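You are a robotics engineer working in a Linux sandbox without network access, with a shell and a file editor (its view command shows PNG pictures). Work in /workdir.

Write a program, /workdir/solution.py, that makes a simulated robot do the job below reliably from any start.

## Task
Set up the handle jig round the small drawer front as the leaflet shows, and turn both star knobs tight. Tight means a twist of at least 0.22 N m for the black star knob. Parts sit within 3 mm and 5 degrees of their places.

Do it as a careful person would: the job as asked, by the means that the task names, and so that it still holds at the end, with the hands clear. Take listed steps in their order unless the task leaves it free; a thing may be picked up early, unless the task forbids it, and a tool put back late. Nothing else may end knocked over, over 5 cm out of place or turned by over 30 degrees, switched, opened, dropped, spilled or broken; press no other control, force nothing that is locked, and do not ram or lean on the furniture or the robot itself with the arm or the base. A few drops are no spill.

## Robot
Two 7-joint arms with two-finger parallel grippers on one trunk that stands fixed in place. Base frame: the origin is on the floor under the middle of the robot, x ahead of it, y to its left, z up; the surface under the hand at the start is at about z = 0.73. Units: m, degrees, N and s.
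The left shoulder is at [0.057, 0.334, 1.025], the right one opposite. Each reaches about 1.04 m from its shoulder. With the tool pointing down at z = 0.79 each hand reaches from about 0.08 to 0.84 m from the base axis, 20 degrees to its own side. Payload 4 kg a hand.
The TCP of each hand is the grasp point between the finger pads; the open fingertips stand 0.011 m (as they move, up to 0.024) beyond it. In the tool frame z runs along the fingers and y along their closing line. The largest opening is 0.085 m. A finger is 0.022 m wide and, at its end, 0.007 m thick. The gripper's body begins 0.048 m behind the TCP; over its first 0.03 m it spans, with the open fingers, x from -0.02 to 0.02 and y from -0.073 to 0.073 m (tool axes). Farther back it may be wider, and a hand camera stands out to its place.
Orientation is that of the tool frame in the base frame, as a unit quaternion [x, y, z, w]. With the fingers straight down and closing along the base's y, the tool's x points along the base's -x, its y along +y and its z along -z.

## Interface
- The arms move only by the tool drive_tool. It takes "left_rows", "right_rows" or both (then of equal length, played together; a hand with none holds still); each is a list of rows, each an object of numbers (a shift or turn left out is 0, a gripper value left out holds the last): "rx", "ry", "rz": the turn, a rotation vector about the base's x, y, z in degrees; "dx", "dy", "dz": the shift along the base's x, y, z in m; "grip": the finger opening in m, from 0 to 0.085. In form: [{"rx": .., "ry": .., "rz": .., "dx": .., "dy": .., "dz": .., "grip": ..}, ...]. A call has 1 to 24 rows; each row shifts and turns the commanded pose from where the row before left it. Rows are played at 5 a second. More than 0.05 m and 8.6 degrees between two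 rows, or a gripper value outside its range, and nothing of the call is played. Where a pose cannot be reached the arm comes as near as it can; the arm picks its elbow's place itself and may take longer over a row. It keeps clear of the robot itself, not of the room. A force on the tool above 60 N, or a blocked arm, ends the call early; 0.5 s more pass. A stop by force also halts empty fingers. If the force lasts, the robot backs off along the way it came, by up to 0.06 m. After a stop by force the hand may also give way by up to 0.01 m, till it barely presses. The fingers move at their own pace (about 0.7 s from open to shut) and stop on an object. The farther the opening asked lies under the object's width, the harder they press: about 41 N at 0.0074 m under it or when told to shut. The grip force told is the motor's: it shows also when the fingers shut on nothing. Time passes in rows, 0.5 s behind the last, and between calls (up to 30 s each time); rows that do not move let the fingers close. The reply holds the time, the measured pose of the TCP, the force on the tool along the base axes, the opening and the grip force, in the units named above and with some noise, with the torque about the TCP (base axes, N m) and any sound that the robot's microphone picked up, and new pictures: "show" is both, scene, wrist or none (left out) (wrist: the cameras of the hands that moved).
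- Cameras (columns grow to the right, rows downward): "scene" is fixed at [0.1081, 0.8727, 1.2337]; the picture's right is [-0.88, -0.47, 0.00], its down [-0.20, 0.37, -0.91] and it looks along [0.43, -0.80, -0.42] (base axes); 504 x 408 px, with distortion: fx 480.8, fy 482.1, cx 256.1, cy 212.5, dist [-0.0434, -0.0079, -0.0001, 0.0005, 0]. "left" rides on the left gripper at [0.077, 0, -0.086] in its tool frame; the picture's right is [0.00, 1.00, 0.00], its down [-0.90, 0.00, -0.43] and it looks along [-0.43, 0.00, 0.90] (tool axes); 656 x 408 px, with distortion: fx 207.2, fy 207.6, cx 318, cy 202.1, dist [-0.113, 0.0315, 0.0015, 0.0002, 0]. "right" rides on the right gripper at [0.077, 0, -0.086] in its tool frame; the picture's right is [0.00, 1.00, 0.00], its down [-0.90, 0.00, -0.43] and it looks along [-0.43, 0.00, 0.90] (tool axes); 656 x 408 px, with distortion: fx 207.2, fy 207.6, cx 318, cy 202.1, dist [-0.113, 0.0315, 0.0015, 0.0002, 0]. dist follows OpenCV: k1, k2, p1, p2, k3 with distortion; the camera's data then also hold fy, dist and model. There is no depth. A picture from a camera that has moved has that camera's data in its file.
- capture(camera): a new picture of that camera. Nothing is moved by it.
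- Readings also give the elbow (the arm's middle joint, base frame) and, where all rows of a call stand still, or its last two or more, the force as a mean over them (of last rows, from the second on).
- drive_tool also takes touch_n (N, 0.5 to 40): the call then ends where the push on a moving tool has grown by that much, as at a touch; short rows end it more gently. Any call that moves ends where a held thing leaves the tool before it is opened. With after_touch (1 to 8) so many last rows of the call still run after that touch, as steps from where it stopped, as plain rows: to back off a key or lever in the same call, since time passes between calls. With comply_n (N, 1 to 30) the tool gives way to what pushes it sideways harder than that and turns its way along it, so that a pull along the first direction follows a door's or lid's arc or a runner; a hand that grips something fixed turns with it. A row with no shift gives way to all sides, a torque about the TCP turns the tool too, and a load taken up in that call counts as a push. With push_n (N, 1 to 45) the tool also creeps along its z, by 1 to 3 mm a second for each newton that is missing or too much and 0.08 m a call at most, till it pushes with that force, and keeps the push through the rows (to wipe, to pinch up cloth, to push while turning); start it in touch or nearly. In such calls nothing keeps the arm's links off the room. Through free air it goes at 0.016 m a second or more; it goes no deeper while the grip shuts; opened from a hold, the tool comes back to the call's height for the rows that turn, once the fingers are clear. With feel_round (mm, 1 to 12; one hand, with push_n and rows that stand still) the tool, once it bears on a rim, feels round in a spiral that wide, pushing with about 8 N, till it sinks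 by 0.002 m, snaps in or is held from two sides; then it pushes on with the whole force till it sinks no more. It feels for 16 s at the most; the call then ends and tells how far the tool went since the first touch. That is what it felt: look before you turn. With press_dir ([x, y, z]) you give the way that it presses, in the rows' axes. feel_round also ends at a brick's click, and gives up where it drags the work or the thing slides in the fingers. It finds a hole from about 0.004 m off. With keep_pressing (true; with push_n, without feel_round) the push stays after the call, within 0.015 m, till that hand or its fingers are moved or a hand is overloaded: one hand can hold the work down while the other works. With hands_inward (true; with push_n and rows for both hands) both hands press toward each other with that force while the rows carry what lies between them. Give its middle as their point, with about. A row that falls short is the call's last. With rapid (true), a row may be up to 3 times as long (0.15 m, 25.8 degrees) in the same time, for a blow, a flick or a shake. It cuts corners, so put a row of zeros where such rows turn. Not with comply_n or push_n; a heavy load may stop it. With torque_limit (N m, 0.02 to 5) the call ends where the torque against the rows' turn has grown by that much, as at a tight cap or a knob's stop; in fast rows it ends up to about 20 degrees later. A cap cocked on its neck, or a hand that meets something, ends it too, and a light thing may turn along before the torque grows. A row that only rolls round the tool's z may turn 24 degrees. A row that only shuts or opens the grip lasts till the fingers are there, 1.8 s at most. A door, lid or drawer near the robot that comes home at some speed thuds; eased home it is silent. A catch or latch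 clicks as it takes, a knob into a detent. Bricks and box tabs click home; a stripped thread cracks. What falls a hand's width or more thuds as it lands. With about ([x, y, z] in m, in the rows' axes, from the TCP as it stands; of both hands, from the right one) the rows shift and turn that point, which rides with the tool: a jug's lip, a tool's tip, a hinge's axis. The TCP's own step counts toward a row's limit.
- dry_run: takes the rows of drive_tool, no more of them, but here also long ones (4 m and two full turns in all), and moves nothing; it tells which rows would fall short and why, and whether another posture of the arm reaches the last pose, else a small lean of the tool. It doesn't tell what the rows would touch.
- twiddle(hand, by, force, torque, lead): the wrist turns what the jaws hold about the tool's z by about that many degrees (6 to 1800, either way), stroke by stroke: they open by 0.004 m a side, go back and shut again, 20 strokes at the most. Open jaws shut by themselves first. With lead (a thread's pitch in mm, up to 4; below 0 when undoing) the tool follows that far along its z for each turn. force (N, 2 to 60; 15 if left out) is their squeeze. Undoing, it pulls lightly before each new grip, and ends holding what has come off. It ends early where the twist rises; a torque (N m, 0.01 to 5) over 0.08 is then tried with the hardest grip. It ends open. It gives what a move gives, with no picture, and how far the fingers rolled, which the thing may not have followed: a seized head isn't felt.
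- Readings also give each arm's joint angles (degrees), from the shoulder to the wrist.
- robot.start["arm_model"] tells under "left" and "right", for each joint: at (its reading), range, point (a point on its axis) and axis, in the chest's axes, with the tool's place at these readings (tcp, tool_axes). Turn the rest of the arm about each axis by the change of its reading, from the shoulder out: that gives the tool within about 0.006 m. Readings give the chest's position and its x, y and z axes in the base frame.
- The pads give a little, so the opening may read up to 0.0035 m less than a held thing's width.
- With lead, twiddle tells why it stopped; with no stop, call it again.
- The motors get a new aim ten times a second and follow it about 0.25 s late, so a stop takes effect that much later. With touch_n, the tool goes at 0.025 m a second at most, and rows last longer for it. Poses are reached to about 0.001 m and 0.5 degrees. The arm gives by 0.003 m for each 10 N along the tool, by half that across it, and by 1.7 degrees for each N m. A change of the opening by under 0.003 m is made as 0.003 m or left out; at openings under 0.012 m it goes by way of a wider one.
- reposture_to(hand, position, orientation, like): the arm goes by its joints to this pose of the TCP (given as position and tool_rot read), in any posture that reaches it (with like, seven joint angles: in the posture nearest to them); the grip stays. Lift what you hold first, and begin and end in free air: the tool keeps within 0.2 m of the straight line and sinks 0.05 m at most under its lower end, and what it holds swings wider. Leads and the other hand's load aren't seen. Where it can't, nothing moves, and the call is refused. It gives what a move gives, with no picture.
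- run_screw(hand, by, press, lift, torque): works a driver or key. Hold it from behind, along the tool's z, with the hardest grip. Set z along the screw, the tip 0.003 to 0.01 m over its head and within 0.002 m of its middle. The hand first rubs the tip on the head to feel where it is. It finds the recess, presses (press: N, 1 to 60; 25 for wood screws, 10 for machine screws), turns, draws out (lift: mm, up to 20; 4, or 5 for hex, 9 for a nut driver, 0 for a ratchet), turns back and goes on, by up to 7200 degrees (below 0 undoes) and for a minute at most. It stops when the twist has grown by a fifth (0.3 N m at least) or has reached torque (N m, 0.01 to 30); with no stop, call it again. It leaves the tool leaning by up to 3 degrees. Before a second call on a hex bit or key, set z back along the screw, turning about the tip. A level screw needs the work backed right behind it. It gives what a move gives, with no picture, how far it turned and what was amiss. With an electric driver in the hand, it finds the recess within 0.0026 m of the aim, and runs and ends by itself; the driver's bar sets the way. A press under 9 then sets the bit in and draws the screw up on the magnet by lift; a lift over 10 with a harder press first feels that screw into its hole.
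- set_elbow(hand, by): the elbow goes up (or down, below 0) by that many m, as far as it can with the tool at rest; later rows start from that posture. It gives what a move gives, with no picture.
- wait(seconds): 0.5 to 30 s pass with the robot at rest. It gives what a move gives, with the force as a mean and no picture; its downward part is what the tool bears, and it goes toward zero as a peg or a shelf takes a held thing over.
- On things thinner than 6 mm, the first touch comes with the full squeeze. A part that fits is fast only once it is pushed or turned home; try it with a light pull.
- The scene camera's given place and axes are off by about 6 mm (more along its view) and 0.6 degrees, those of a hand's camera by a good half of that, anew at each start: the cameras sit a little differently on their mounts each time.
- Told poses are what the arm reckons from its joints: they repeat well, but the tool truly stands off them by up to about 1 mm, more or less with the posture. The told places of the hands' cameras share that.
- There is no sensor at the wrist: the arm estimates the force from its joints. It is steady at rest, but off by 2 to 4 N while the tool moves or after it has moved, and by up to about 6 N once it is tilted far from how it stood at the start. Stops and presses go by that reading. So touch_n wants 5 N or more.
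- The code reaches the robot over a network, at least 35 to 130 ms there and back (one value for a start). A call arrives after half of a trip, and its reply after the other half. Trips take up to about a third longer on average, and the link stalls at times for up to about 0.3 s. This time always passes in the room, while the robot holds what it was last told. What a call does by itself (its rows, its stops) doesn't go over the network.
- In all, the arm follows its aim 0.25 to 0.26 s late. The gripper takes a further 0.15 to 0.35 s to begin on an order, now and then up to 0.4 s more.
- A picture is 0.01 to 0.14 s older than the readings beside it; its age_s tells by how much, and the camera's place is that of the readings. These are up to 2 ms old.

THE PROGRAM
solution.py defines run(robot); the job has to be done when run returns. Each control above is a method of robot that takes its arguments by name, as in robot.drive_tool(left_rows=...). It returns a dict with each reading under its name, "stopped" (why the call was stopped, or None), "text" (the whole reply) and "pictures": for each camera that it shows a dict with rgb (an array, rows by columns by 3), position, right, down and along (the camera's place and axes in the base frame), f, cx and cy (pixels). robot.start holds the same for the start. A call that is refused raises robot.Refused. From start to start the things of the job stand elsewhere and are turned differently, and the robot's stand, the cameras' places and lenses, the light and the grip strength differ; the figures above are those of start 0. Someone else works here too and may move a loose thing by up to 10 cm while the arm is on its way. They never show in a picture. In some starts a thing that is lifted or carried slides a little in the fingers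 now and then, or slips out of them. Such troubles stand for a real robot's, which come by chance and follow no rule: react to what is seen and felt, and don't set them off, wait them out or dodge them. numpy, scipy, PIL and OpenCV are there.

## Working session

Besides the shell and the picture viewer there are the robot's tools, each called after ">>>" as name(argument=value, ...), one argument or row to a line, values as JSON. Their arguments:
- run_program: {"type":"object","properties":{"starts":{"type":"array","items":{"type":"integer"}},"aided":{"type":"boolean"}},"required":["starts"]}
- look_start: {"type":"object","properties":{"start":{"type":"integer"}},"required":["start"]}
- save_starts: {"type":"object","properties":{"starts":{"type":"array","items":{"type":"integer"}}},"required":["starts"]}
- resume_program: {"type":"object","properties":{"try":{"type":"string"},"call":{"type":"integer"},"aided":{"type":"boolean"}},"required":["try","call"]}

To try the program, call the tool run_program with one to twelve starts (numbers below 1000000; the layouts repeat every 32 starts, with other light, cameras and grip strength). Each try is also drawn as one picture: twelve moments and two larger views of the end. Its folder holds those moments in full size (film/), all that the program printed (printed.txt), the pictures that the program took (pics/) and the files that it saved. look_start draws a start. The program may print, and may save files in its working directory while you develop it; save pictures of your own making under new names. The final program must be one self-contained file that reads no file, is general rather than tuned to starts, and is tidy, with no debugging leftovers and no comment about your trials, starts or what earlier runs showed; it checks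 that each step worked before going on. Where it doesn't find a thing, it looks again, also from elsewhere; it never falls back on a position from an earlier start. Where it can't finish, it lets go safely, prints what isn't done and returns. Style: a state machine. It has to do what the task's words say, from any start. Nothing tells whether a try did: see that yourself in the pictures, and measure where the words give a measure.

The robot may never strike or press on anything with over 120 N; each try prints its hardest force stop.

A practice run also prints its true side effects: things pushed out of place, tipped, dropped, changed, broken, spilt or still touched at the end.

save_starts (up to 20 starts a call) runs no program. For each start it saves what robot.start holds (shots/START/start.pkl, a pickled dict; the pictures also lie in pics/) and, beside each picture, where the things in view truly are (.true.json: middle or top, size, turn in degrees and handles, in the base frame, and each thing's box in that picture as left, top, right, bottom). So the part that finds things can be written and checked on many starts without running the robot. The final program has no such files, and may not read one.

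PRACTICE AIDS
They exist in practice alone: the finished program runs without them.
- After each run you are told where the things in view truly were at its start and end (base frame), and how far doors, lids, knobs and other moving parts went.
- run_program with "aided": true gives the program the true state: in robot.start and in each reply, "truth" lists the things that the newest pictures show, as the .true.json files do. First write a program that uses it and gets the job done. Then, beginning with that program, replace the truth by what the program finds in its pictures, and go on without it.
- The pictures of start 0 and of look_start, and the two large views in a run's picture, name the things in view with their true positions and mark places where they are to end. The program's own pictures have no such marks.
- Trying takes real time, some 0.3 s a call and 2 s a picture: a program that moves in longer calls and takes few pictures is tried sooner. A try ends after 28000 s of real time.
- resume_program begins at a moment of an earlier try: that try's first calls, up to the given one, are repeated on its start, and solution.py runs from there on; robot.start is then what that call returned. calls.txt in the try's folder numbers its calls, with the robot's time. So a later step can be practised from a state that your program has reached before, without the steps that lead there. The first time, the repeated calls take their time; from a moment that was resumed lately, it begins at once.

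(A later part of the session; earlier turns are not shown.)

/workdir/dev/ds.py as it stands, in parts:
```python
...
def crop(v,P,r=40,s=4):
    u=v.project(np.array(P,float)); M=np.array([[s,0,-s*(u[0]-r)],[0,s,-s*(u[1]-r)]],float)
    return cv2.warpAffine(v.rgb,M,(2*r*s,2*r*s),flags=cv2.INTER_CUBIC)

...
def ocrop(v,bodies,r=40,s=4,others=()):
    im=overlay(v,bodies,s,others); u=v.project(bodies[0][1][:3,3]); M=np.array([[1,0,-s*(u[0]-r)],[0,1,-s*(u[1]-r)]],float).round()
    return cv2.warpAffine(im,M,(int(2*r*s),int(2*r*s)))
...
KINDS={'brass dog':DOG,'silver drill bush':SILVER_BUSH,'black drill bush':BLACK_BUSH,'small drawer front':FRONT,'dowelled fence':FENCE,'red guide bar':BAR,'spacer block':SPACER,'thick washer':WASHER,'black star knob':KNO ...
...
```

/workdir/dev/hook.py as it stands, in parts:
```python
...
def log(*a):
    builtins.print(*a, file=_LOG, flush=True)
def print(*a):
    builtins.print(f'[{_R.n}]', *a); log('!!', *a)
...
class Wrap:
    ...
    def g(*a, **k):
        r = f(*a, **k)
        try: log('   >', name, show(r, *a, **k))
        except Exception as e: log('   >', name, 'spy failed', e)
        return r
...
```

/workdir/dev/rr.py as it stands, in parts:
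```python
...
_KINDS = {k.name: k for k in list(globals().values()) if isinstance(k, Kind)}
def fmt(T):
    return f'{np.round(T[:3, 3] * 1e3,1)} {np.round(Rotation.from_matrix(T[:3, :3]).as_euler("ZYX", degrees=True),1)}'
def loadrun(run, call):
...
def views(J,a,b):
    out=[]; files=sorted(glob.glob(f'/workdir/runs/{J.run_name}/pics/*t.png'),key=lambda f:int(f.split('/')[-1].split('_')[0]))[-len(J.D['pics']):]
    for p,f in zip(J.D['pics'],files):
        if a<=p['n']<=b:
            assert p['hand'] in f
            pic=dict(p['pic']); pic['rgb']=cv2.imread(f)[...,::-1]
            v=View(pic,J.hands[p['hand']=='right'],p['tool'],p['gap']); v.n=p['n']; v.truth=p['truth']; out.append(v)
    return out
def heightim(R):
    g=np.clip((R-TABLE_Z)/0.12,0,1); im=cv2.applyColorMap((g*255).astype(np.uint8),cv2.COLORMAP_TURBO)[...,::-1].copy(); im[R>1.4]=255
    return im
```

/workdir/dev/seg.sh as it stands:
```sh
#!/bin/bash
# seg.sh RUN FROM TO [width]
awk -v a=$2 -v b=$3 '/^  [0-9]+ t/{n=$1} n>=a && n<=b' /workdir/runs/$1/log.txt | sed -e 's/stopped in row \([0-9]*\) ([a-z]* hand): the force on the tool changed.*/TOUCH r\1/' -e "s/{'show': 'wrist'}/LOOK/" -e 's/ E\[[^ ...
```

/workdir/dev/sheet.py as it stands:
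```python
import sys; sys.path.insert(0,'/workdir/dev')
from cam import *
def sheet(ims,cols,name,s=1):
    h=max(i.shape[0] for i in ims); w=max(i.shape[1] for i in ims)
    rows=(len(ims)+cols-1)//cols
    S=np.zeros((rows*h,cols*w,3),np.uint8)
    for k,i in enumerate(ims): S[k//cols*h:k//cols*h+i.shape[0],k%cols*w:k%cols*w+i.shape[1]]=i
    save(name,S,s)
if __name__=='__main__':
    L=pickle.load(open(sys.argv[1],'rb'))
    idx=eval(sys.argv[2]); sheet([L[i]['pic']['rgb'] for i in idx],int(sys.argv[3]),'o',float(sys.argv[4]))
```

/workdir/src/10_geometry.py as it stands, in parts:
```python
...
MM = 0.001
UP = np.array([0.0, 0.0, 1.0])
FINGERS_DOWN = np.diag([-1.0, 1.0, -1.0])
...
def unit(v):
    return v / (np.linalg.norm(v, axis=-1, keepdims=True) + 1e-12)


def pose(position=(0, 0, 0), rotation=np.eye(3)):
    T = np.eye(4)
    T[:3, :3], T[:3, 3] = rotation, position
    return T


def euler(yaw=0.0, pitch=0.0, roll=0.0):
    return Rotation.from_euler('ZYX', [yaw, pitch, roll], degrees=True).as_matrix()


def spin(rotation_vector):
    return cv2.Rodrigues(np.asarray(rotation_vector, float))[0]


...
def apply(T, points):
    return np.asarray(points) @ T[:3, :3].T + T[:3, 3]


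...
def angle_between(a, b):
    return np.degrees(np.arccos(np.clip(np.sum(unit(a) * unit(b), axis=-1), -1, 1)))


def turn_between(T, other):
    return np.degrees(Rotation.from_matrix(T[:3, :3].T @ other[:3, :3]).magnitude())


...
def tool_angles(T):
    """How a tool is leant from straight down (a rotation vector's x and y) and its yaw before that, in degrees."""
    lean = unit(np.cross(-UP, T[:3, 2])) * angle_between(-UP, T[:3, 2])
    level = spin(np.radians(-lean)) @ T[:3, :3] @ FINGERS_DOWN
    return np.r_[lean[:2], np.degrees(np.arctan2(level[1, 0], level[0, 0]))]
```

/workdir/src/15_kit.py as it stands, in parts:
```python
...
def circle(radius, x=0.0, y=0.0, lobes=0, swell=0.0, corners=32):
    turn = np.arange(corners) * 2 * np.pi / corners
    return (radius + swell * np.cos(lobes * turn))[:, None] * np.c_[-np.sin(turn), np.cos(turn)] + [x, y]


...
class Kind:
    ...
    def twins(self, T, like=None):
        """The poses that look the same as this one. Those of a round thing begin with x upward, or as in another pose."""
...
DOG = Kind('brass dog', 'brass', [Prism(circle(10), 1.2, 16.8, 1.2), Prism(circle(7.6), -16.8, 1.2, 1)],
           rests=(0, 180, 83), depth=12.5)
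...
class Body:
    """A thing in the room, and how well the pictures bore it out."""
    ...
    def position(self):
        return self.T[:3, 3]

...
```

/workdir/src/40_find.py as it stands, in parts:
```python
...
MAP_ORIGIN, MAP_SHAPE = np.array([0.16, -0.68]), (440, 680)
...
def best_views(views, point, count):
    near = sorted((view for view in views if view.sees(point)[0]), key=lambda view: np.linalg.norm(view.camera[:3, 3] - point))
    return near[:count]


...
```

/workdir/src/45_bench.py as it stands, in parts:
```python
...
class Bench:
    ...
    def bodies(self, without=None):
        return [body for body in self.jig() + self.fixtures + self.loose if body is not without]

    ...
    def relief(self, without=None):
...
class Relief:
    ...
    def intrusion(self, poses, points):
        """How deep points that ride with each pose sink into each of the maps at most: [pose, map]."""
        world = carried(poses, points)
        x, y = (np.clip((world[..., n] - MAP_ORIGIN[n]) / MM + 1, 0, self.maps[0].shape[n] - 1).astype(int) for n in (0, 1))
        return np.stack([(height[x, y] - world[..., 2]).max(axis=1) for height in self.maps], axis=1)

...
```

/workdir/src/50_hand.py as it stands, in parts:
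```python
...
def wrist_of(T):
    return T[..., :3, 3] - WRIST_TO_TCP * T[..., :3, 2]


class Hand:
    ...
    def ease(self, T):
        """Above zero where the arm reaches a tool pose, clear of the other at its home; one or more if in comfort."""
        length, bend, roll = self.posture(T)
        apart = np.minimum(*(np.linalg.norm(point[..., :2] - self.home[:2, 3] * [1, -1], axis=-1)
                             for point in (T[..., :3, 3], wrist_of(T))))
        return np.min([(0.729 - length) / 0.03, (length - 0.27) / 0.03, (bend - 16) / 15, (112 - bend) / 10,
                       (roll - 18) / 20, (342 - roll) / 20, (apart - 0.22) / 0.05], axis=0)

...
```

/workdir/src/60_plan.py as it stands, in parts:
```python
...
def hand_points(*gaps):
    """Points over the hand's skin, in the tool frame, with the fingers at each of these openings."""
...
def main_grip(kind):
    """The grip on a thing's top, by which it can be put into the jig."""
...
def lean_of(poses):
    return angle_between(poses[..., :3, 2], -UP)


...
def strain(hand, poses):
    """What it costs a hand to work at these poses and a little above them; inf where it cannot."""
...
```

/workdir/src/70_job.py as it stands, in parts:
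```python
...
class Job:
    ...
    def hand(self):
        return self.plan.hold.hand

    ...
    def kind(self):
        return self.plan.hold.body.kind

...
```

```bash
cd /workdir && cat > dev/show.py <<'EOF'
# show.py RUN SURVEY_CALL KIND [x y z] : the found bodies of a kind in the best views of that survey
exec(open('/workdir/dev/rr.py').read())
def show(run,a,name,point=None,n=6,r=None):
    J=loadrun(run,a); end=[k[0] for k in J.D['states'] if k[0]>a and k[1]=='choose'][0]; J=loadrun(run,end); V=views(J,a,end); kind=_KINDS[name]
    truth={(x['name'],tuple(x['centre'])):x for v in V for x in v.truth or []}
    for x in truth.values():
        if KINDS.get(x['name']) is kind: print('  true',x['centre'],'yaw',x['yaw'],'tilt',x['tilt'])
    B=[b for b in J.bench.loose if b.kind is kind]
    for b in B: print('  est',round(b.score,2),fmt(b.T),'tilt',angle_between(b.T[:3,2],UP).round())
    if point is not None: B=sorted(B,key=lambda b:np.linalg.norm(b.position[:2]-point[:2]))[:1] or [Body(kind,pose(point))]
    r=r or (100 if kind.long else 33)
    return [ocrop(v,[(kind,b.T)],r,100/r,J.bench.bodies(b)) for b in B[:1] for v in best_views(V,b.position,n)]
if __name__=='__main__' and len(sys.argv)>1:
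    ims=[]
    for a in eval(sys.argv[1]): print(a); ims+=show(*a)
    sheet(ims,6,'o')
EOF
dev/seg.sh 018_start17 460 470 160 | grep -v plan_route; dev/seg.sh 018_start15 978 987 160 | grep -v plan_route; python dev/show.py "[('018_start17',370,'fence'),('018_start15',871,'washer',[.6,0,0]),('018_start19',701,'silver bush',[.6,0,0]),('018_start19',1468,'star knob',[.4,0,0])]"
```

```text
 460 t826 r 9 [603. -18.4 886. ] [ -0.3 -0. -40.1] F[-1. -0.3 -1. ] g85.1 
 461 t826 r 1 LOOK [603.1 -18.4 886. ] [ -0.3 -0. -40.2] F[-0.7 -0.5 -1.1] g85.1 
 462 t830 r 11 [ 379.7 -359.9 1019.9] [ 0.2 0.1 -90.2] F[ 0.5 -0.4 -1. ] g85.1 
 > measure fence 0.10 off [-1.6 -0.1 -0.9] [-0. -0.7 -2.1]
 base 0.82 [589.4 60.6 742.2] [ 0.1 -0. 0.1]
 rack 0.79 [629.2 325.7 742. ] [90.1 -0. 0. ]
 fence stand 0.73 [ 602.5 -209. 738.5] [ 0. 0. -0.]
 guide bar 0.69 [724.9 61.1 745.8] [-0. -0. -0.]
 drawer front 0.78 [ 532. -211.5 739. ] [2.4 0. 0. ]
 fence 0.70 [ 781.5 -302.3 745.5] [49.2 -0. -0. ]
 star knob 0.85 [ 707.2 -152.5 740.5] [39.8 0. 0. ]
 star knob 0.77 [ 786.3 -225.3 740.5] [53.2 0. 0. ]
 spacer block 0.81 [442.1 -8.8 739.5] [37.7 0. 0. ]
 spacer block 0.76 [ 690.9 -219.2 739.5] [ 2.5 -0. -0. ]
 washer 0.82 [734.1 356. 765.9] [-0. -0. 0.]
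 washer 0.82 [734.4 296. 765.6] [-0.1 -0. 0. ]
 silver bush 0.88 [486.1 348.6 741.5] [0. 0. 0.]
 silver bush 0.77 [524.2 257.9 741.5] [-179.7 0. -180. ]
 black bush 0.66 [737.1 422. 741.5] [-5.6 0. 0. ]
== choose @462 411s
 plan right fence cost 0.59 pick [ 779.7 -300.8 771.9] [ -4.9 -5.7 -40.8] open 20/36 goal [550.9 60.5 756.7] [-179.9 0. -0.1] slot True drop 0.0
== approach @462 411s
 463 t840 r 2 [ 379.3 -360.2 1019.9] [ 0.2 -0. -90.2] F[ 0.6 -1.4 0.1] g36.4 
 464 t842 r 12 [ 779.3 -301.9 817. ] [ -5. -5.7 -40.9] F[ 0.4 -1.6 -1.6] g36.4 
 465 t843 r 1 LOOK [ 779. -301.4 817.1] [ -5. -5.8 -40.9] F[ 0.4 -1.3 -1.3] g36.4 
 > refresh True 0.51 [ 782.2 -303.1 745.4] [49.4 0. -0. ]
 plan right fence cost 0.51 pick [ 780.4 -301.6 771.9] [ -4.9 -5.7 -40.6] open 20/36 goal [550.9 60.5 756.7] [-179.9 0. -0.1] slot True drop 0.0
== grasp @465 415s
 466 t844 r 1 [ 779.5 -302.4 817. ] [ -4.9 -5.9 -40.5] F[-1. -1.2 -1.6] g36.4 
 467 t847 r 12 {'touch_n': 7.0} [ 780.1 -301.8 771.4] [ -4.9 -5.9 -40.5] F[ 1.6 -2.1 -0.2] g36.4 
 468 t849 r 2 [ 780.1 -301.9 772.3] [ -4.9 -6. -40.5] F[ 0.8 -1.3 2.4] g0.0 
 469 t850 r 2 [ 779.5 -301.9 770.9] [ -4.9 -5.7 -40.5] F[-0.4 -2.3 -0.1] g36.0 
 470 t851 r 2 [ 779.8 -302.5 816.4] [ -4.9 -5.8 -40.5] F[-0.3 -2.3 -2.1] g36.0 
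!! The fingers did not close on the fence.
== survey @470 417s
 978 t1768 l 2 [542.8 104. 872.8] [-0.3 -0.4 67.8] F[ 0.9 -1.4 0.8] g30.8 
 979 t1769 l 1 LOOK [542.9 103.9 872.9] [-0.2 -0.1 67.8] F[ 0.8 -1.6 0.6] g30.8 
 > measure washer 0.80 off [ 0.1 -0.8 1.1] [ 0.5 -0.9 0. ]
== choose @979 909s
 plan left washer cost 4.87 pick [705.5 153.4 756. ] [-7.5 -0.4 93.1] open 24/40 goal [ 589.4 -165.1 787.4] [-56.6 -0. 0.1] slot True drop 0.5
== approach @979 910s
 980 t1771 l 5 [705.3 153.9 799.8] [-7.5 -0.1 93.2] F[ 0.4 -1.2 -1.1] g30.8 
 981 t1772 l 2 [705.3 153.8 799.9] [-7.5 -0.1 93.2] F[ 0.1 -1.3 -1.2] g40.7 
 982 t1773 l 1 LOOK [705.3 153.8 800. ] [-7.5 -0.1 93.2] F[ 0. -1.2 -1.3] g40.7 
 > refresh True 0.71 [705.5 157.3 732. ] [ 0. -0. 0.]
 plan left washer cost 4.22 pick [705.4 153.5 756. ] [-7.5 0. 89.6] open 24/40 goal [ 589.4 -165.1 787.4] [123.4 0. -0.1] slot True drop 0.5
== grasp @982 912s
 983 t1774 l 1 [705.4 153.6 800.6] [-7.5 0.3 89.6] F[ 0.7 -1. 0.2] g40.7 
 984 t1778 l 12 {'touch_n': 7.0} [705.7 153.7 755.9] [-7.6 0.4 89.6] F[ 0.5 -1.4 -1. ] g40.5 
 985 t1779 l 2 [706.4 153.5 758. ] [-7.5 -0.1 89.6] F[ 0.6 -0.1 2. ] g0.0 
 986 t1781 l 2 [705.5 153.5 756.2] [-7.5 -0.1 89.6] F[ 1.6 -0.5 0.1] g40.0 
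 987 t1782 l 2 [704.9 153.1 801.3] [-7.5 0. 89.6] F[ 0.5 -1.8 -1.2] g40.0 
!! The fingers did not close on the washer.
== survey @987 915s
('018_start17', 370, 'fence')
  true [0.781, -0.304, 0.745] yaw -41.0 tilt 180
  est 0.7 [ 781.5 -302.3  745.5] [49.2 -0.  -0. ] tilt 0.0
('018_start15', 871, 'washer', [0.6, 0, 0])
  true [0.735, 0.255, 0.766] yaw -90.0 tilt 0
  true [0.706, 0.157, 0.732] yaw -72.0 tilt 0
  est 0.81 [734.5 255.  766.7] [ 0. -0.  0.] tilt 0.0
  est 0.8 [705.5 157.1 732. ] [ 0. -0.  0.] tilt 0.0
('018_start19', 701, 'silver bush', [0.6, 0, 0])
  true [0.504, 0.22, 0.741] yaw 1.0 tilt 180
  true [0.503, 0.185, 0.741] yaw 169.0 tilt 0
  est 0.9 [502.2 185.9 741.5] [ 0.  0. -0.] tilt 0.0
  est 0.81 [503.7 220.  741.5] [ 179.9   -0.  -180. ] tilt 180.0
('018_start19', 1468, 'star knob', [0.4, 0, 0])
  true [0.75, -0.172, 0.74] yaw -38.0 tilt 0
  true [0.75, -0.276, 0.744] yaw 132.0 tilt 35
  est 0.81 [ 749.6 -171.7  740.5] [-2.1  0.  -0. ] tilt 0.0
  est 0.64 [ 750.2 -273.7  740.5] [19.7 -0.  -0. ] tilt 0.0
```

View /workdir/v/o.png

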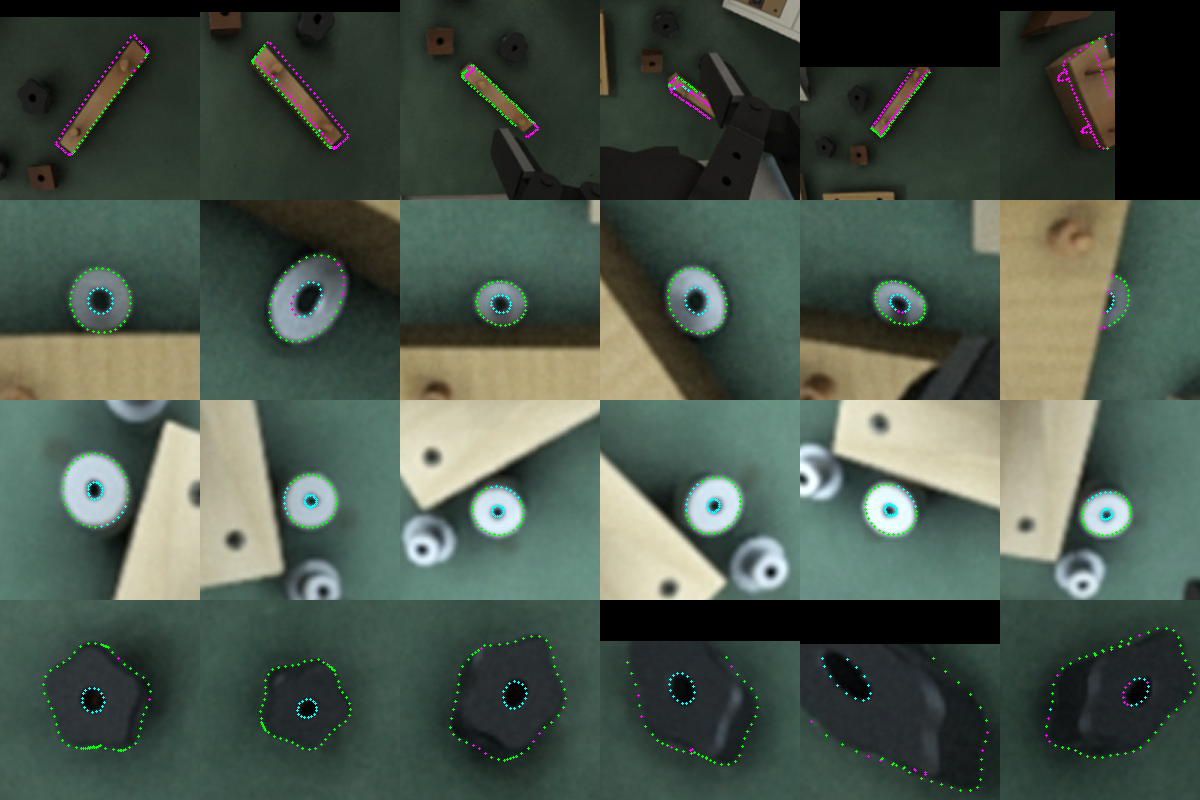

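```bash
cd /workdir && grep -n "INJECTED\|left the tool" runs/018_start19/log.txt | cut -c1-110; dev/seg.sh 018_start19 826 846 170 | grep -v "plan_route\|^ [a-z ]* 0\.[0-9][0-9] \["; dev/seg.sh 018_start19 1555 1572 170 | grep ">" | grep -v plan_route
```

```text
169:!! INJECTED brass dog [558.9  78.6 807.9]
421:!! INJECTED fence [ 602.9 -203.9  794.8]
621:!! INJECTED spacer block [ 651.1 -146.3  788.6]
869:!! INJECTED black bush [615.1 348.  818.8]
1037:!! INJECTED silver bush [546.4 154.9 832.1]
1852:!! INJECTED washer [651.1 231.8 824.9]
2051:!! INJECTED star knob [ 760.3 -287.7  789.7]
 826 t1449 r 2 [ 437.2 -155.8 881.1] [ 70.6 -29.4 78.1] F[ 0.4 -2.9 0.5] g34.8 
 827 t1450 r set_elbow {'by': 0.2} [ 437.1 -155.8 881.1] [ 70.6 -29.4 78.1] F[ 0.4 -3. 0.4] g34.8 right hand out of reach, approached as far as the arm can: row 1
 828 t1451 r 2 [ 437.2 -141.5 877.3] [ 73.6 -29.2 71.3] F[ 1.6 -2. 0. ] g34.8 stopped in row 2 (right hand): the arm was blocked (upper arm on something outside); the com
 829 t1452 r 2 [ 436. -156.4 884.1] [ 69.7 -28.5 80.6] F[ 0.6 -2.7 0.2] g34.8 
 830 t1453 r set_elbow {'by': 0.2} [ 436.1 -156.3 884.2] [ 69.8 -28.4 80.6] F[ 0.6 -2.7 0.1] g34.8 right hand out of reach, approached as far as the arm can: row 1
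 831 t1454 r 2 [ 431.5 -163.9 892. ] [ 66.3 -26.2 91.5] F[ 1.3 -1.5 -0.2] g34.8 
 832 t1454 r 2 [ 428.1 -174.5 898.8] [ 62.6 -24.8 101.3] F[ 1.8 -0.8 0.2] g34.8 
 833 t1455 r 2 [ 425.9 -185.2 906.1] [ 59.1 -23.3 111.1] F[ 0.9 -1.4 0.3] g34.8 
 834 t1456 r 2 [ 422.4 -196.6 912.4] [ 55.2 -21.9 121.3] F[ 1.8 -1.9 -1. ] g34.8 
 835 t1457 r 2 [ 420.1 -207.7 920.2] [ 51.6 -20.5 131. ] F[ 1.7 -2.1 0.5] g34.8 
 836 t1459 r 4 [ 414.7 -228.9 934.8] [ 44.2 -17.7 150.9] F[ 1.1 -1.2 0.3] g34.8 
 837 t1461 r 7 [ 404.7 -267.1 959.8] [ 31.3 -12.3 -174.5] F[ 0.5 -2. 0.2] g34.8 
 838 t1463 r 11 [ 388.6 -327.6 998.5] [ 11. -4.6 -119.8] F[ 1.4 -0.9 -0.6] g34.8 
 839 t1465 r 6 [ 380.4 -360.9 1020.4] [ -0.2 0. -90.2] F[ 1. -1.2 0.4] g34.8 
 840 t1467 r 2 [ 380.2 -360.3 1020.2] [ -0.2 0. -90.2] F[ 0.5 -1.4 0.6] g84.7 
== recover @840 680s
 841 t1469 l wait {'seconds': 1.5} [499.8 0.1 858.8] [-64.8 37.7 89.8] F[-4.3 3.8 2. ] g14.1 
 842 t1471 l 8 [470.9 0.9 837.6] [-38.4 28.6 116.8] F[-3.5 3.1 2.3] g14.1 
 843 t1474 l 13 [424.7 -0. 802.7] [ 5.1 14.3 160.5] F[-2.6 -0.7 1.8] g14.1 
 844 t1477 l 19 {'touch_n': 7.0} [423.7 -0. 770. ] [ 5.1 14.3 160.4] F[-1.7 2.2 4.2] g14.1 TOUCH r11
 845 t1478 l 2 [423.7 -0.1 770. ] [ 5.1 14.3 160.4] F[-1.6 1.9 3.8] g24.8 
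 846 t1480 l 4 [424.1 0.2 815.1] [ 5. 14.3 160.4] F[-1.1 1.1 0.7] g24.8 
!! The silver bush was not held as it should be.
== survey @846 685s
 > measure star knob 0.09 off [ 0.3 -0.4 0.2] [ 0. -0.1 33.2]
 > measure star knob 0.09 off [ 0.1 0.7 -1. ] [-0. -0.3 2.7]
 > refresh True 0.66 [ 751.2 -274.8 740.5] [21.9 0. -0. ]
 > fit_held star knob 0.54 moved [ 0.4 -0.3 0.8] [-0.1 -0. -3.9] at [ 752.3 -275.4 771.1] [90.2 -0.1 0.1]
 > fit_held star knob 0.50 moved [0.1 0.9 0.3] [-0. -0.1 0.1] at [589.3 -64.3 818. ] [144.2 0.1 -0.2]
 > locate [589.3 -64.4 806.4] [0.1 0. 0.1]
```

```bash
cd /workdir && grep "plan left silver\|plan right silver" runs/018_start19/log.txt | cut -c1-170 | tail -n 18 | awk 'NR%4<2'; awk '/^  [0-9]+ t/{n=$1} n>=806 && n<=828' runs/018_start19/log.txt | grep "^  [0-9]" | sed 's/F\[[^]]*\]//; s/  */ /g' | cut -c1-120; grep -c blocked runs/01[78]*/log.txt | tr '\n' ' '
```

```text
   plan left silver bush cost 3.74 pick [505.9 219.7 770.2] [  4.2  14.4 163.9] open 13/29 goal [487.7 -25.8 856.5] [154.  61. -94.] slot False drop 0.0
   plan right silver bush cost 3.70 pick [477.7 -49.9 855.6] [ 84.9 -35.3  38.5] open 20/34 goal [589.1 124.4 786. ] [29.6 -0.   0.1] slot True drop 0.0
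   plan right silver bush cost 3.23 pick [422.   -1.9 770.1] [ 14.5   4.  -74.7] open 13/29 goal [487.7  25.8 856.5] [ 26. -61. -94.] slot False drop 0.0
   plan left silver bush cost 3.24 pick [477.7  49.9 855.6] [-84.9 -35.3 -38.5] open 20/34 goal [589.8 124.3 786. ] [-39.9   0.    0.1] slot True drop 0.0
   plan right silver bush cost 3.26 pick [421.   -2.1 770.1] [ 14.7   2.8 -79.4] open 13/29 goal [487.7  25.8 856.5] [-154.   61.   94.] slot False drop 0.0
   plan left silver bush cost 3.23 pick [477.7  49.9 855.6] [-84.9 -35.3 -38.5] open 20/34 goal [589.5 124.7 785.9] [-38.7   0.    0. ] slot True drop 0.0
   plan right silver bush cost 3.25 pick [419.4  -2.8 770.1] [ 14.7   2.7 -79.5] open 13/29 goal [487.7  25.8 856.5] [-154.   61.   94.] slot False drop 0.0
   plan left silver bush cost 3.25 pick [477.7  49.9 855.6] [-84.9 -35.3 -38.5] open 20/34 goal [590.1 123.7 785.9] [133.9   0.   -0. ] slot True drop 0.0
   plan left silver bush cost 0.12 pick [419.6  -0.9 767.6] [-0.   0.  48.8] open 20/36 goal [589.3 124.4 785.9] [67.9 -0.   0. ] slot True drop 0.0
 806 t1412 l 2 [595.9 46. 877.4] [ -0.2 0.1 164.9] g27.8 E[ 325 155 1302] 
 807 t1412 l 1 {'show': 'wrist'} [596. 45.9 876.9] [ -0.1 0.1 164.9] g27.8 E[ 325 155 1301] 
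 808 t1416 l 6 [506.1 219.7 815.1] [ 4. 14.1 163.8] g27.8 E[ 341 219 1316] 
 809 t1417 l 1 {'show': 'wrist'} [506.2 219.8 814.8] [ 4.2 14.1 163.8] g27.8 E[ 342 219 1317] 
 810 t1419 l 1 [505.6 219.7 814.8] [ 5.1 13.9 160.6] g27.8 E[ 341 218 1316] 
 811 t1422 l 12 {'touch_n': 7.0} [505.5 220.4 770.2] [ 5.1 14.1 160.7] g27.8 E[ 361 214 1294] 
 812 t1424 l 2 [505.5 220.4 770.3] [ 5.1 14.1 160.6] g14.1 E[ 361 214 1294] 
 813 t1426 l 7 {'touch_n': 20} [505. 220.3 800.1] [ 5.1 14.1 160.7] g14.1 E[ 347 218 1310] 
 814 t1426 l 1 {'show': 'wrist'} [505.1 220.3 800.4] [ 4.9 14. 160.7] g14.1 E[ 347 218 1310] 
 815 t1431 l 20 [499.7 10.3 858.5] [-61.7 36.3 93.4] g14.1 E[ 452 405 1158] 
 816 t1433 l set_elbow {'by': 0.2} [499.6 10. 858.8] [-61.7 36.3 93.4] g14.1 E[ 449 349 1184] left hand out of reach, ap
 817 t1433 l 1 [500.1 0.2 859.1] [-64.8 37.7 89.8] g14.1 E[ 455 353 1166] 
 818 t1434 l 1 {'show': 'wrist'} [499.8 0.3 859.1] [-64.8 37.7 89.8] g14.1 E[ 455 353 1166] 
 819 t1436 r 2 [ 378.6 -359.5 1019.2] [ 0. -0. -89.9] g34.8 E[ 87 -342 1445] 
 820 t1440 r 14 [ 399.6 -286.4 969. ] [ 25.1 -10.5 -159.1] g34.8 E[ 109 -352 1442] 
 821 t1443 r 12 [ 418. -224.2 926. ] [ 46.9 -19.7 142.1] g34.8 E[ 208 -405 1411] 
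 822 t1444 r 5 [ 424.7 -197.9 907.8] [ 56.2 -23.2 117.3] g34.8 E[ 273 -442 1370] 
 823 t1445 r 2 [ 428.7 -188.4 900.8] [ 59.6 -24.8 107.5] g34.8 E[ 299 -456 1348] 
 824 t1447 r 2 [ 430.7 -178.9 894.1] [ 62.9 -26.6 97.6] g34.8 E[ 323 -471 1322] 
 825 t1448 r 2 [ 434.5 -167.6 886.3] [ 66.5 -28.2 87.8] g34.8 E[ 346 -484 1290] 
 826 t1449 r 2 [ 437.2 -155.8 881.1] [ 70.6 -29.4 78.1] g34.8 E[ 367 -496 1258] 
 827 t1450 r set_elbow {'by': 0.2} [ 437.1 -155.8 881.1] [ 70.6 -29.4 78.1] g34.8 E[ 367 -496 1258] right hand out of re
 828 t1451 r 2 [ 437.2 -141.5 877.3] [ 73.6 -29.2 71.3] g34.8 E[ 383 -499 1235] stopped in row 2 (right hand): the arm w
runs/017_start3/log.txt:0 runs/017_start5/log.txt:0 runs/017_start6/log.txt:0 runs/017_start7/log.txt:0 runs/017_start8/log.txt:0 runs/017_start9/log.txt:0 runs/018_start10/log.txt:0 runs/018_start13/log.txt:0 runs/018_start15/log.txt:0 runs/018_start16/log.txt:0 runs/018_start17/log.txt:0 runs/018_start19/log.txt:2 
```

```bash
cd /workdir && dev/seg.sh 018_start19 943 950 150; echo ...; dev/seg.sh 018_start19 1054 1060 150; echo ...; dev/seg.sh 018_start19 1176 1203 150 | grep -v "^ 11[89][0-9] t[0-9]* l [0-9] \["; grep "INJ\|left the tool" runs/018_start10/log.txt | cut -c1-100 | tail -n 2; dev/seg.sh 018_start10 996 1002 150
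```

```text
 943 t1645 r 2 [421.1 -2.6 769.4] [ 14.8 2.1 -83. ] F[ 1.4 -2.1 2.3] g14.1 
 944 t1647 r 7 {'touch_n': 20} [421.1 -2.6 799.9] [ 14.8 2. -83. ] F[ 1.3 -2.5 -0.9] g14.1 
 945 t1648 r 1 LOOK [420.9 -2.5 799.5] [ 14.8 2. -83. ] F[ 1.3 -2.6 -0.9] g14.1 
 > fit_held silver bush 0.44 moved [0.1 0. 0.2] [-0. -0. 0.] at [421. 0.8 771.9] [ 97.1 0.1 -179.9]
== carry @945 765s
 > plan_route 3 z860
 946 t1653 r 24 [471.8 -0.4 841.5] [ 46.7 24.8 157.5] F[ 1.7 -2.1 -0.3] g14.1 
 947 t1656 r 13 [500.6 0.9 859.5] [64.7 37.6 90.5] F[ 1.4 -2.5 0.1] g14.1 
== hand_over @947 769s
 948 t1657 r 1 LOOK [500.2 0.9 859.5] [64.7 37.6 90.5] F[ 1.4 -2.6 0.2] g14.1 
 > fit_held silver bush -0.05 moved [0. 0. 0.] [0. 0. 0.] at [488.2 25.9 856. ] [-153.6 61.4 94.1]
== recover @948 770s
 949 t1659 r wait {'seconds': 1.5} [500.3 0.9 859.5] [64.7 37.6 90.5] F[ 1.4 -2.6 0.2] g14.1 
 > plan_route 3 z810
 950 t1663 r 18 [460.3 -0.7 834.9] [ 39.6 19.7 -176.5] F[ 2.4 -2.2 0.9] g14.1 
...
 1054 t1847 r 2 [417.5 1. 769.9] [ -3.6 -14.5 -14. ] F[ 0.7 -0.5 1.8] g14.1 
 1055 t1849 r 7 {'touch_n': 20} [417.7 0.6 799.7] [ -3.6 -14.5 -14. ] F[ 1.2 -1.5 -2.4] g14.1 
 1056 t1849 r 1 LOOK [417.6 0.8 799.5] [ -3.6 -14.5 -14. ] F[ 1.1 -1.5 -2.3] g14.1 
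 > fit_held silver bush 0.61 moved [0.8 1.1 0.6] [-0.1 0. 0.2] at [421.4 1.1 771.8] [ 166.1 -0. -179.9]
== carry @1056 860s
 > plan_route 3 z861
 1057 t1856 r 24 [490.1 3.2 856.6] [ 55. 30. -79.6] F[ 2.2 -2.7 0.7] g14.1 stopped in row 23 (right hand): the arm was blocked (upper arm on something
== recover @1057 862s
 1058 t1858 r wait {'seconds': 1.5} [490. 3.3 856.7] [ 55. 30. -79.6] F[ 1.8 -2.8 0.5] g14.1 
 > plan_route 3 z800
 1059 t1859 r 2 [482.8 2.5 850.9] [ 49.3 25.4 -73.4] F[ 2.8 -2.6 0.9] g14.1 
 1060 t1861 r set_elbow {'by': 0.2} [482.3 2.6 850.4] [ 49.1 25.5 -72.8] F[ 1.3 -2.3 0.9] g14.1 right hand out of reach, approached as far as the arm 
...
 1176 t2074 l 2 [439.4 152.7 876.1] [-72.7 -30. -73.2] F[-0.7 -1.6 0.7] g34.8 
 1177 t2074 l 2 [441.8 141.4 868.6] [-76.1 -31.3 -63.3] F[ 0.1 -1.4 1.5] g34.8 
 1178 t2075 l 2 [445.2 131.8 861.9] [-79.8 -32.8 -53.6] F[ 1.1 -1.4 0.7] g34.8 
 1179 t2076 l 2 [447.2 120.9 855. ] [-83.6 -34.4 -43.7] F[ 0.8 -0.6 2.1] g34.8 
 1181 t2078 l set_elbow {'by': 0.2} [449. 115.7 851.3] [-85. -35.2 -38.7] F[ 1.3 -3. 1.6] g34.8 left hand out of reach, approached as far as the arm c
 1182 t2079 l 2 {'touch_n': 7.0} [451.7 108.6 851.4] [-85.1 -35.1 -38.9] F[-0.4 -0.3 2.3] g34.8 
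 1183 t2080 l 2 {'touch_n': 7.0} [454.8 101.5 852.3] [-85. -35.2 -38.7] F[-0.9 -1.3 1.7] g34.8 
 1184 t2081 l 2 {'touch_n': 7.0} [457.9 94. 852.3] [-85.1 -35.1 -38.9] F[-1.3 0.5 1.5] g34.8 
 1185 t2082 l 2 {'touch_n': 7.0} [461.1 87.1 852.5] [-85.1 -35.1 -38.9] F[-1. 1.1 -0.1] g34.8 
 1186 t2084 l 10 {'touch_n': 7.0} [475.5 50.5 854.5] [-85.5 -35.3 -38.9] F[-1.5 -0.4 1.7] g34.8 
 1188 t2087 r 2 [497.8 1.4 859.6] [ 65.1 37.4 -90. ] F[ 2. -2.6 1.5] g24.8 
 1189 t2089 r 5 [531.4 -57.1 878.2] [ 65.1 37.4 -90. ] F[ 0.6 -2.1 1.2] g24.8 
 > plan_route 3 z1020
 1190 t2090 r 2 [ 503.5 -112.3 903.9] [ 53.3 30.4 -90.4] F[ 2.4 -1.4 1.5] g24.8 
 1191 t2091 r set_elbow {'by': 0.2} [ 503.6 -111.9 904.1] [ 53.3 30.5 -90.4] F[ 1.2 -1.9 0.4] g24.8 right hand out of reach, approached as far as the 
 1192 t2092 r 2 [ 475.6 -167.7 929.3] [ 41.7 23.2 -90.1] F[ 2.6 -1.2 -0.2] g24.8 
 1193 t2093 r set_elbow {'by': 0.2} [ 475.8 -167.4 929.6] [ 41.5 23.6 -89.9] F[ 2.3 -1.4 -0.1] g24.8 right hand out of reach, approached as far as the
 1194 t2094 r 2 [ 448.7 -222.6 955.8] [ 29.3 17. -89.9] F[ 2.1 -1.1 1.2] g24.8 
 1195 t2095 r 3 [ 407.4 -305.1 993.5] [ 11.8 6.6 -90.2] F[ 1.8 -0.7 1.2] g24.8 
 1196 t2096 r 2 [ 379. -359.6 1019.3] [ 0.1 0.2 -90.2] F[ 1.5 -0.6 0.4] g24.8 
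 1197 t2098 r 2 [ 379.3 -359.8 1019.7] [ 0.1 0.2 -90.2] F[ 1.1 -0.8 0.1] g85.1 
 1198 t2098 l 1 LOOK [475.6 50.8 854.3] [-85.7 -34.8 -39. ] F[-0.6 -1.7 1.9] g20.7 
 > fit_held silver bush 0.05 moved [0. 0. 0.] [0. 0. 0.] at [485.4 26.7 855.4] [ 26.6 -61. -95.2]
== recover @1198 985s
 1199 t2100 l wait {'seconds': 1.5} [475.6 50.8 854.3] [-85.7 -34.8 -39. ] F[-0.7 -1.7 1.9] g20.7 
 > plan_route 3 z810
 1200 t2102 l 3 [471.2 47.1 851. ] [-79.1 -32.2 -53. ] F[ 0.1 -1. 1.5] g20.7 
 1201 t2103 l set_elbow {'by': 0.2} [471.7 47.2 851.3] [-79.1 -32.5 -52.7] F[ 0.7 -1.8 0.3] g20.7 left hand out of reach, approached as far as the arm
 1202 t2106 l 12 [454.6 31.4 837.8] [ -53.4 -21.6 -109.3] F[-1.9 -1.7 1.5] g20.7 
 1203 t2111 l 24 [421.6 0.6 811.5] [ -2.1 -0.9 138.6] F[-1.9 -1. 1.2] g20.7 
  898 t1685 l 19  [ 716.2 -110.9  821.6] [-13.5 -15.7 141.4] F[3.  0.5 0.3] g23.1 E[ 366   99 1199] 
!! INJECTED star knob [692.8 -52.2 824.9]
 996 t1861 r 12 {'touch_n': 7.0} [ 738.7 -155.1 758.5] [ 14.5 -3.7 -103.8] F[ 0.3 -1.4 1.3] g54.5 
 997 t1863 r 2 [ 738.9 -155.1 759.1] [ 14.5 -3.7 -103.8] F[ 0.5 -1.3 1.3] g38.0 
 998 t1865 r 7 {'touch_n': 20} [ 739. -155.2 789.2] [ 14.5 -3.7 -103.8] F[ 0. -0.5 0. ] g38.0 
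 999 t1866 r 1 LOOK [ 739. -155.1 788.7] [ 14.5 -3.7 -103.8] F[-0.2 -0.3 0.1] g38.0 
 > fit_held star knob 0.71 moved [ 1. -0.2 -0.7] [-0. -0.1 0.4] at [ 741. -150.6 769.3] [-103.4 -0.1 0.3]
== carry @999 891s
 > plan_route 3 z837
 1000 t1867 r 2 [ 738.9 -155.3 819.9] [ 14.5 -3.7 -103.8] F[ 0.4 -0.6 -1.7] g38.0 
 1001 t1868 r 4 [692.9 -52.6 824.7] [ 14.4 -0.9 -94.1] F[-0.3 -1.5 -0.3] g50.5 
!! INJECTED star knob [692.8 -52.2 824.9]
 1002 t1869 r 2 [693.1 -52. 855.5] [ 14.5 -0.9 -94.1] F[-0.1 -0.5 0.6] g50.5 
```

```bash
cd /workdir && cat > dev/elb.py <<'EOF'
exec(open('/workdir/dev/ds.py').read())
import re
rows=[]
for f in sorted(glob.glob('/workdir/runs/01[89]*/log.txt')+glob.glob('/workdir/runs/017*/log.txt')):
    last={}
    for l in open(f):
        m=re.match(r'  (\d+) t\d+ ([lr]) (\w+) (\{.*?\})? ?\[(.*?)\] \[(.*?)\] F.* E\[(.*?)\]',l)
        if not m: continue
        p=np.array(m[5].split(),float)/1e3; a=np.array(m[6].split(),float); E=np.array(m[7].split(),float)/1e3
        T=pose(p,spin(np.radians([a[0],a[1],0]))@euler(a[2])@FINGERS_DOWN); side=1 if m[2]=='l' else -1; S=np.array([.06,.33*side,1.025])
        sw=side*(E-S)@unit(np.cross(UP,wrist_of(T)-S))
        if m[2] in last and m[3].isdigit():
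            T0,E0,sw0=last[m[2]]; dl=angle_between(T0[:3,2],T[:3,2]); dt=turn_between(T0,T)
            rows.append((f[-19:-8],m[1],m[2],int(m[3]),round(dl),round(dt),round(side*E0[1],3),round(side*E[1],3),round(sw0,3),round(sw,3),round(side*(T0[1,2]-T[1,2]),2)))
        last[m[2]]=T,E,sw
print('biggest swing growth'); 
for r in sorted(rows,key=lambda r:r[8]-r[9])[:8]: print(*r)
print('right elbow max')
for r in sorted([r for r in rows if r[2]=='r' and r[7]>r[6]+.01],key=lambda r:-r[7])[:14]: print(*r)
EOF
python dev/elb.py
```

```text
biggest swing growth
/017_start3 561 l 24 41 92 0.118 0.569 -0.079 0.245 0.69
/017_start5 193 r 18 44 87 0.141 0.429 0.011 0.191 0.53
018_start19 815 l 20 69 100 0.218 0.405 -0.036 0.119 0.9
018_start19 1168 r 23 86 112 0.126 0.423 0.009 0.14 0.92
018_start19 1057 r 24 73 99 0.169 0.447 0.073 0.177 0.84
018_start10 1104 r 18 79 82 0.199 0.409 0.023 0.124 1.01
018_start13 452 r 20 24 106 0.148 0.107 -0.077 0.021 0.34
018_start19 231 r 14 7 88 0.347 0.194 0.014 0.102 -0.01
right elbow max
018_start19 826 r 2 4 11 0.484 0.496 0.031 0.041 0.02
018_start19 825 r 2 4 11 0.471 0.484 0.023 0.031 0.02
018_start19 824 r 2 4 10 0.456 0.471 0.018 0.023 0.02
018_start19 823 r 2 4 10 0.442 0.456 0.015 0.018 0.03
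018_start19 1057 r 24 73 99 0.169 0.447 0.073 0.177 0.84
/017_start7 459 r 7 25 32 0.292 0.446 0.064 0.125 0.42
018_start19 822 r 5 10 27 0.405 0.442 0.01 0.015 0.09
018_start19 1190 r 2 14 14 0.425 0.44 0.104 0.099 -0.08
018_start15 189 r 7 25 32 0.288 0.439 0.059 0.117 0.41
/017_start9 306 r 7 25 32 0.289 0.438 0.06 0.118 0.41
/017_start7 302 r 7 25 32 0.284 0.436 0.057 0.115 0.42
018_start15 413 r 7 25 32 0.285 0.432 0.056 0.11 0.42
/017_start5 193 r 18 44 87 0.141 0.429 0.011 0.191 0.53
018_start19 624 r 3 0 0 0.387 0.429 0.067 0.064 0.01
```

```bash
cd /workdir && cat > dev/t8.py <<'EOF'
exec(open('/workdir/dev/rr.py').read())
J=loadrun('018_start16',360); b=J.bench; body=[x for x in b.loose if x.kind is DOG][0]; R=b.relief(without=body)
print(fmt(body.T)); hand=J.hands[0]; g=main_grip(DOG)
tw=DOG.twins(body.T); P=(tw[:,None]@g.poses[None]).reshape(-1,4,4); c=np.tile(g.costs,len(tw))
s=strain(hand,P); ok=np.isfinite(s); print('reachable',ok.sum(),'min lean',lean_of(P[ok]).min() if ok.any() else None)
I=R.intrusion(P[ok],hand_points(g.width,g.width+.006))[:,0]; o=np.argsort(I)[:6]
for i in o: print(tool_angles(P[ok][i]).round(),I[i].round(4),s[ok][i].round(2),hand.ease(P[ok][i]).round(2))
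im=heightim(b.relief().maps[0])
for q in apply(P[ok][o[0]],hand_points(g.width)): cv2.circle(im,tuple(((q[:2]-MAP_ORIGIN)/MM)[::-1].astype(int)),1,(255,0,255),-1)
V=views(J,0,460); W=best_views(V,body.position,3)
sheet([im[480:880,800:1200][::-1,::-1].copy()]+[crop(v,body.position,100,2) for v in W[:2]],3,'o')
EOF
python dev/t8.py
```

```text
[763.3 492.8 751.6] [-119.2   44.1   -9.4]
reachable 5306 min lean 0.157374509823423
[ 50.  -8. 121.] 0.0279 2.82 1.93
[ 50.  -8. 121.] 0.0279 2.82 1.93
[ 43. -12. 119.] 0.0284 2.23 2.73
[ 43. -12. 119.] 0.0284 2.23 2.73
[ 50.  -8. 121.] 0.0296 2.82 2.1
[ 50.  -8. 121.] 0.0296 2.82 2.1
```

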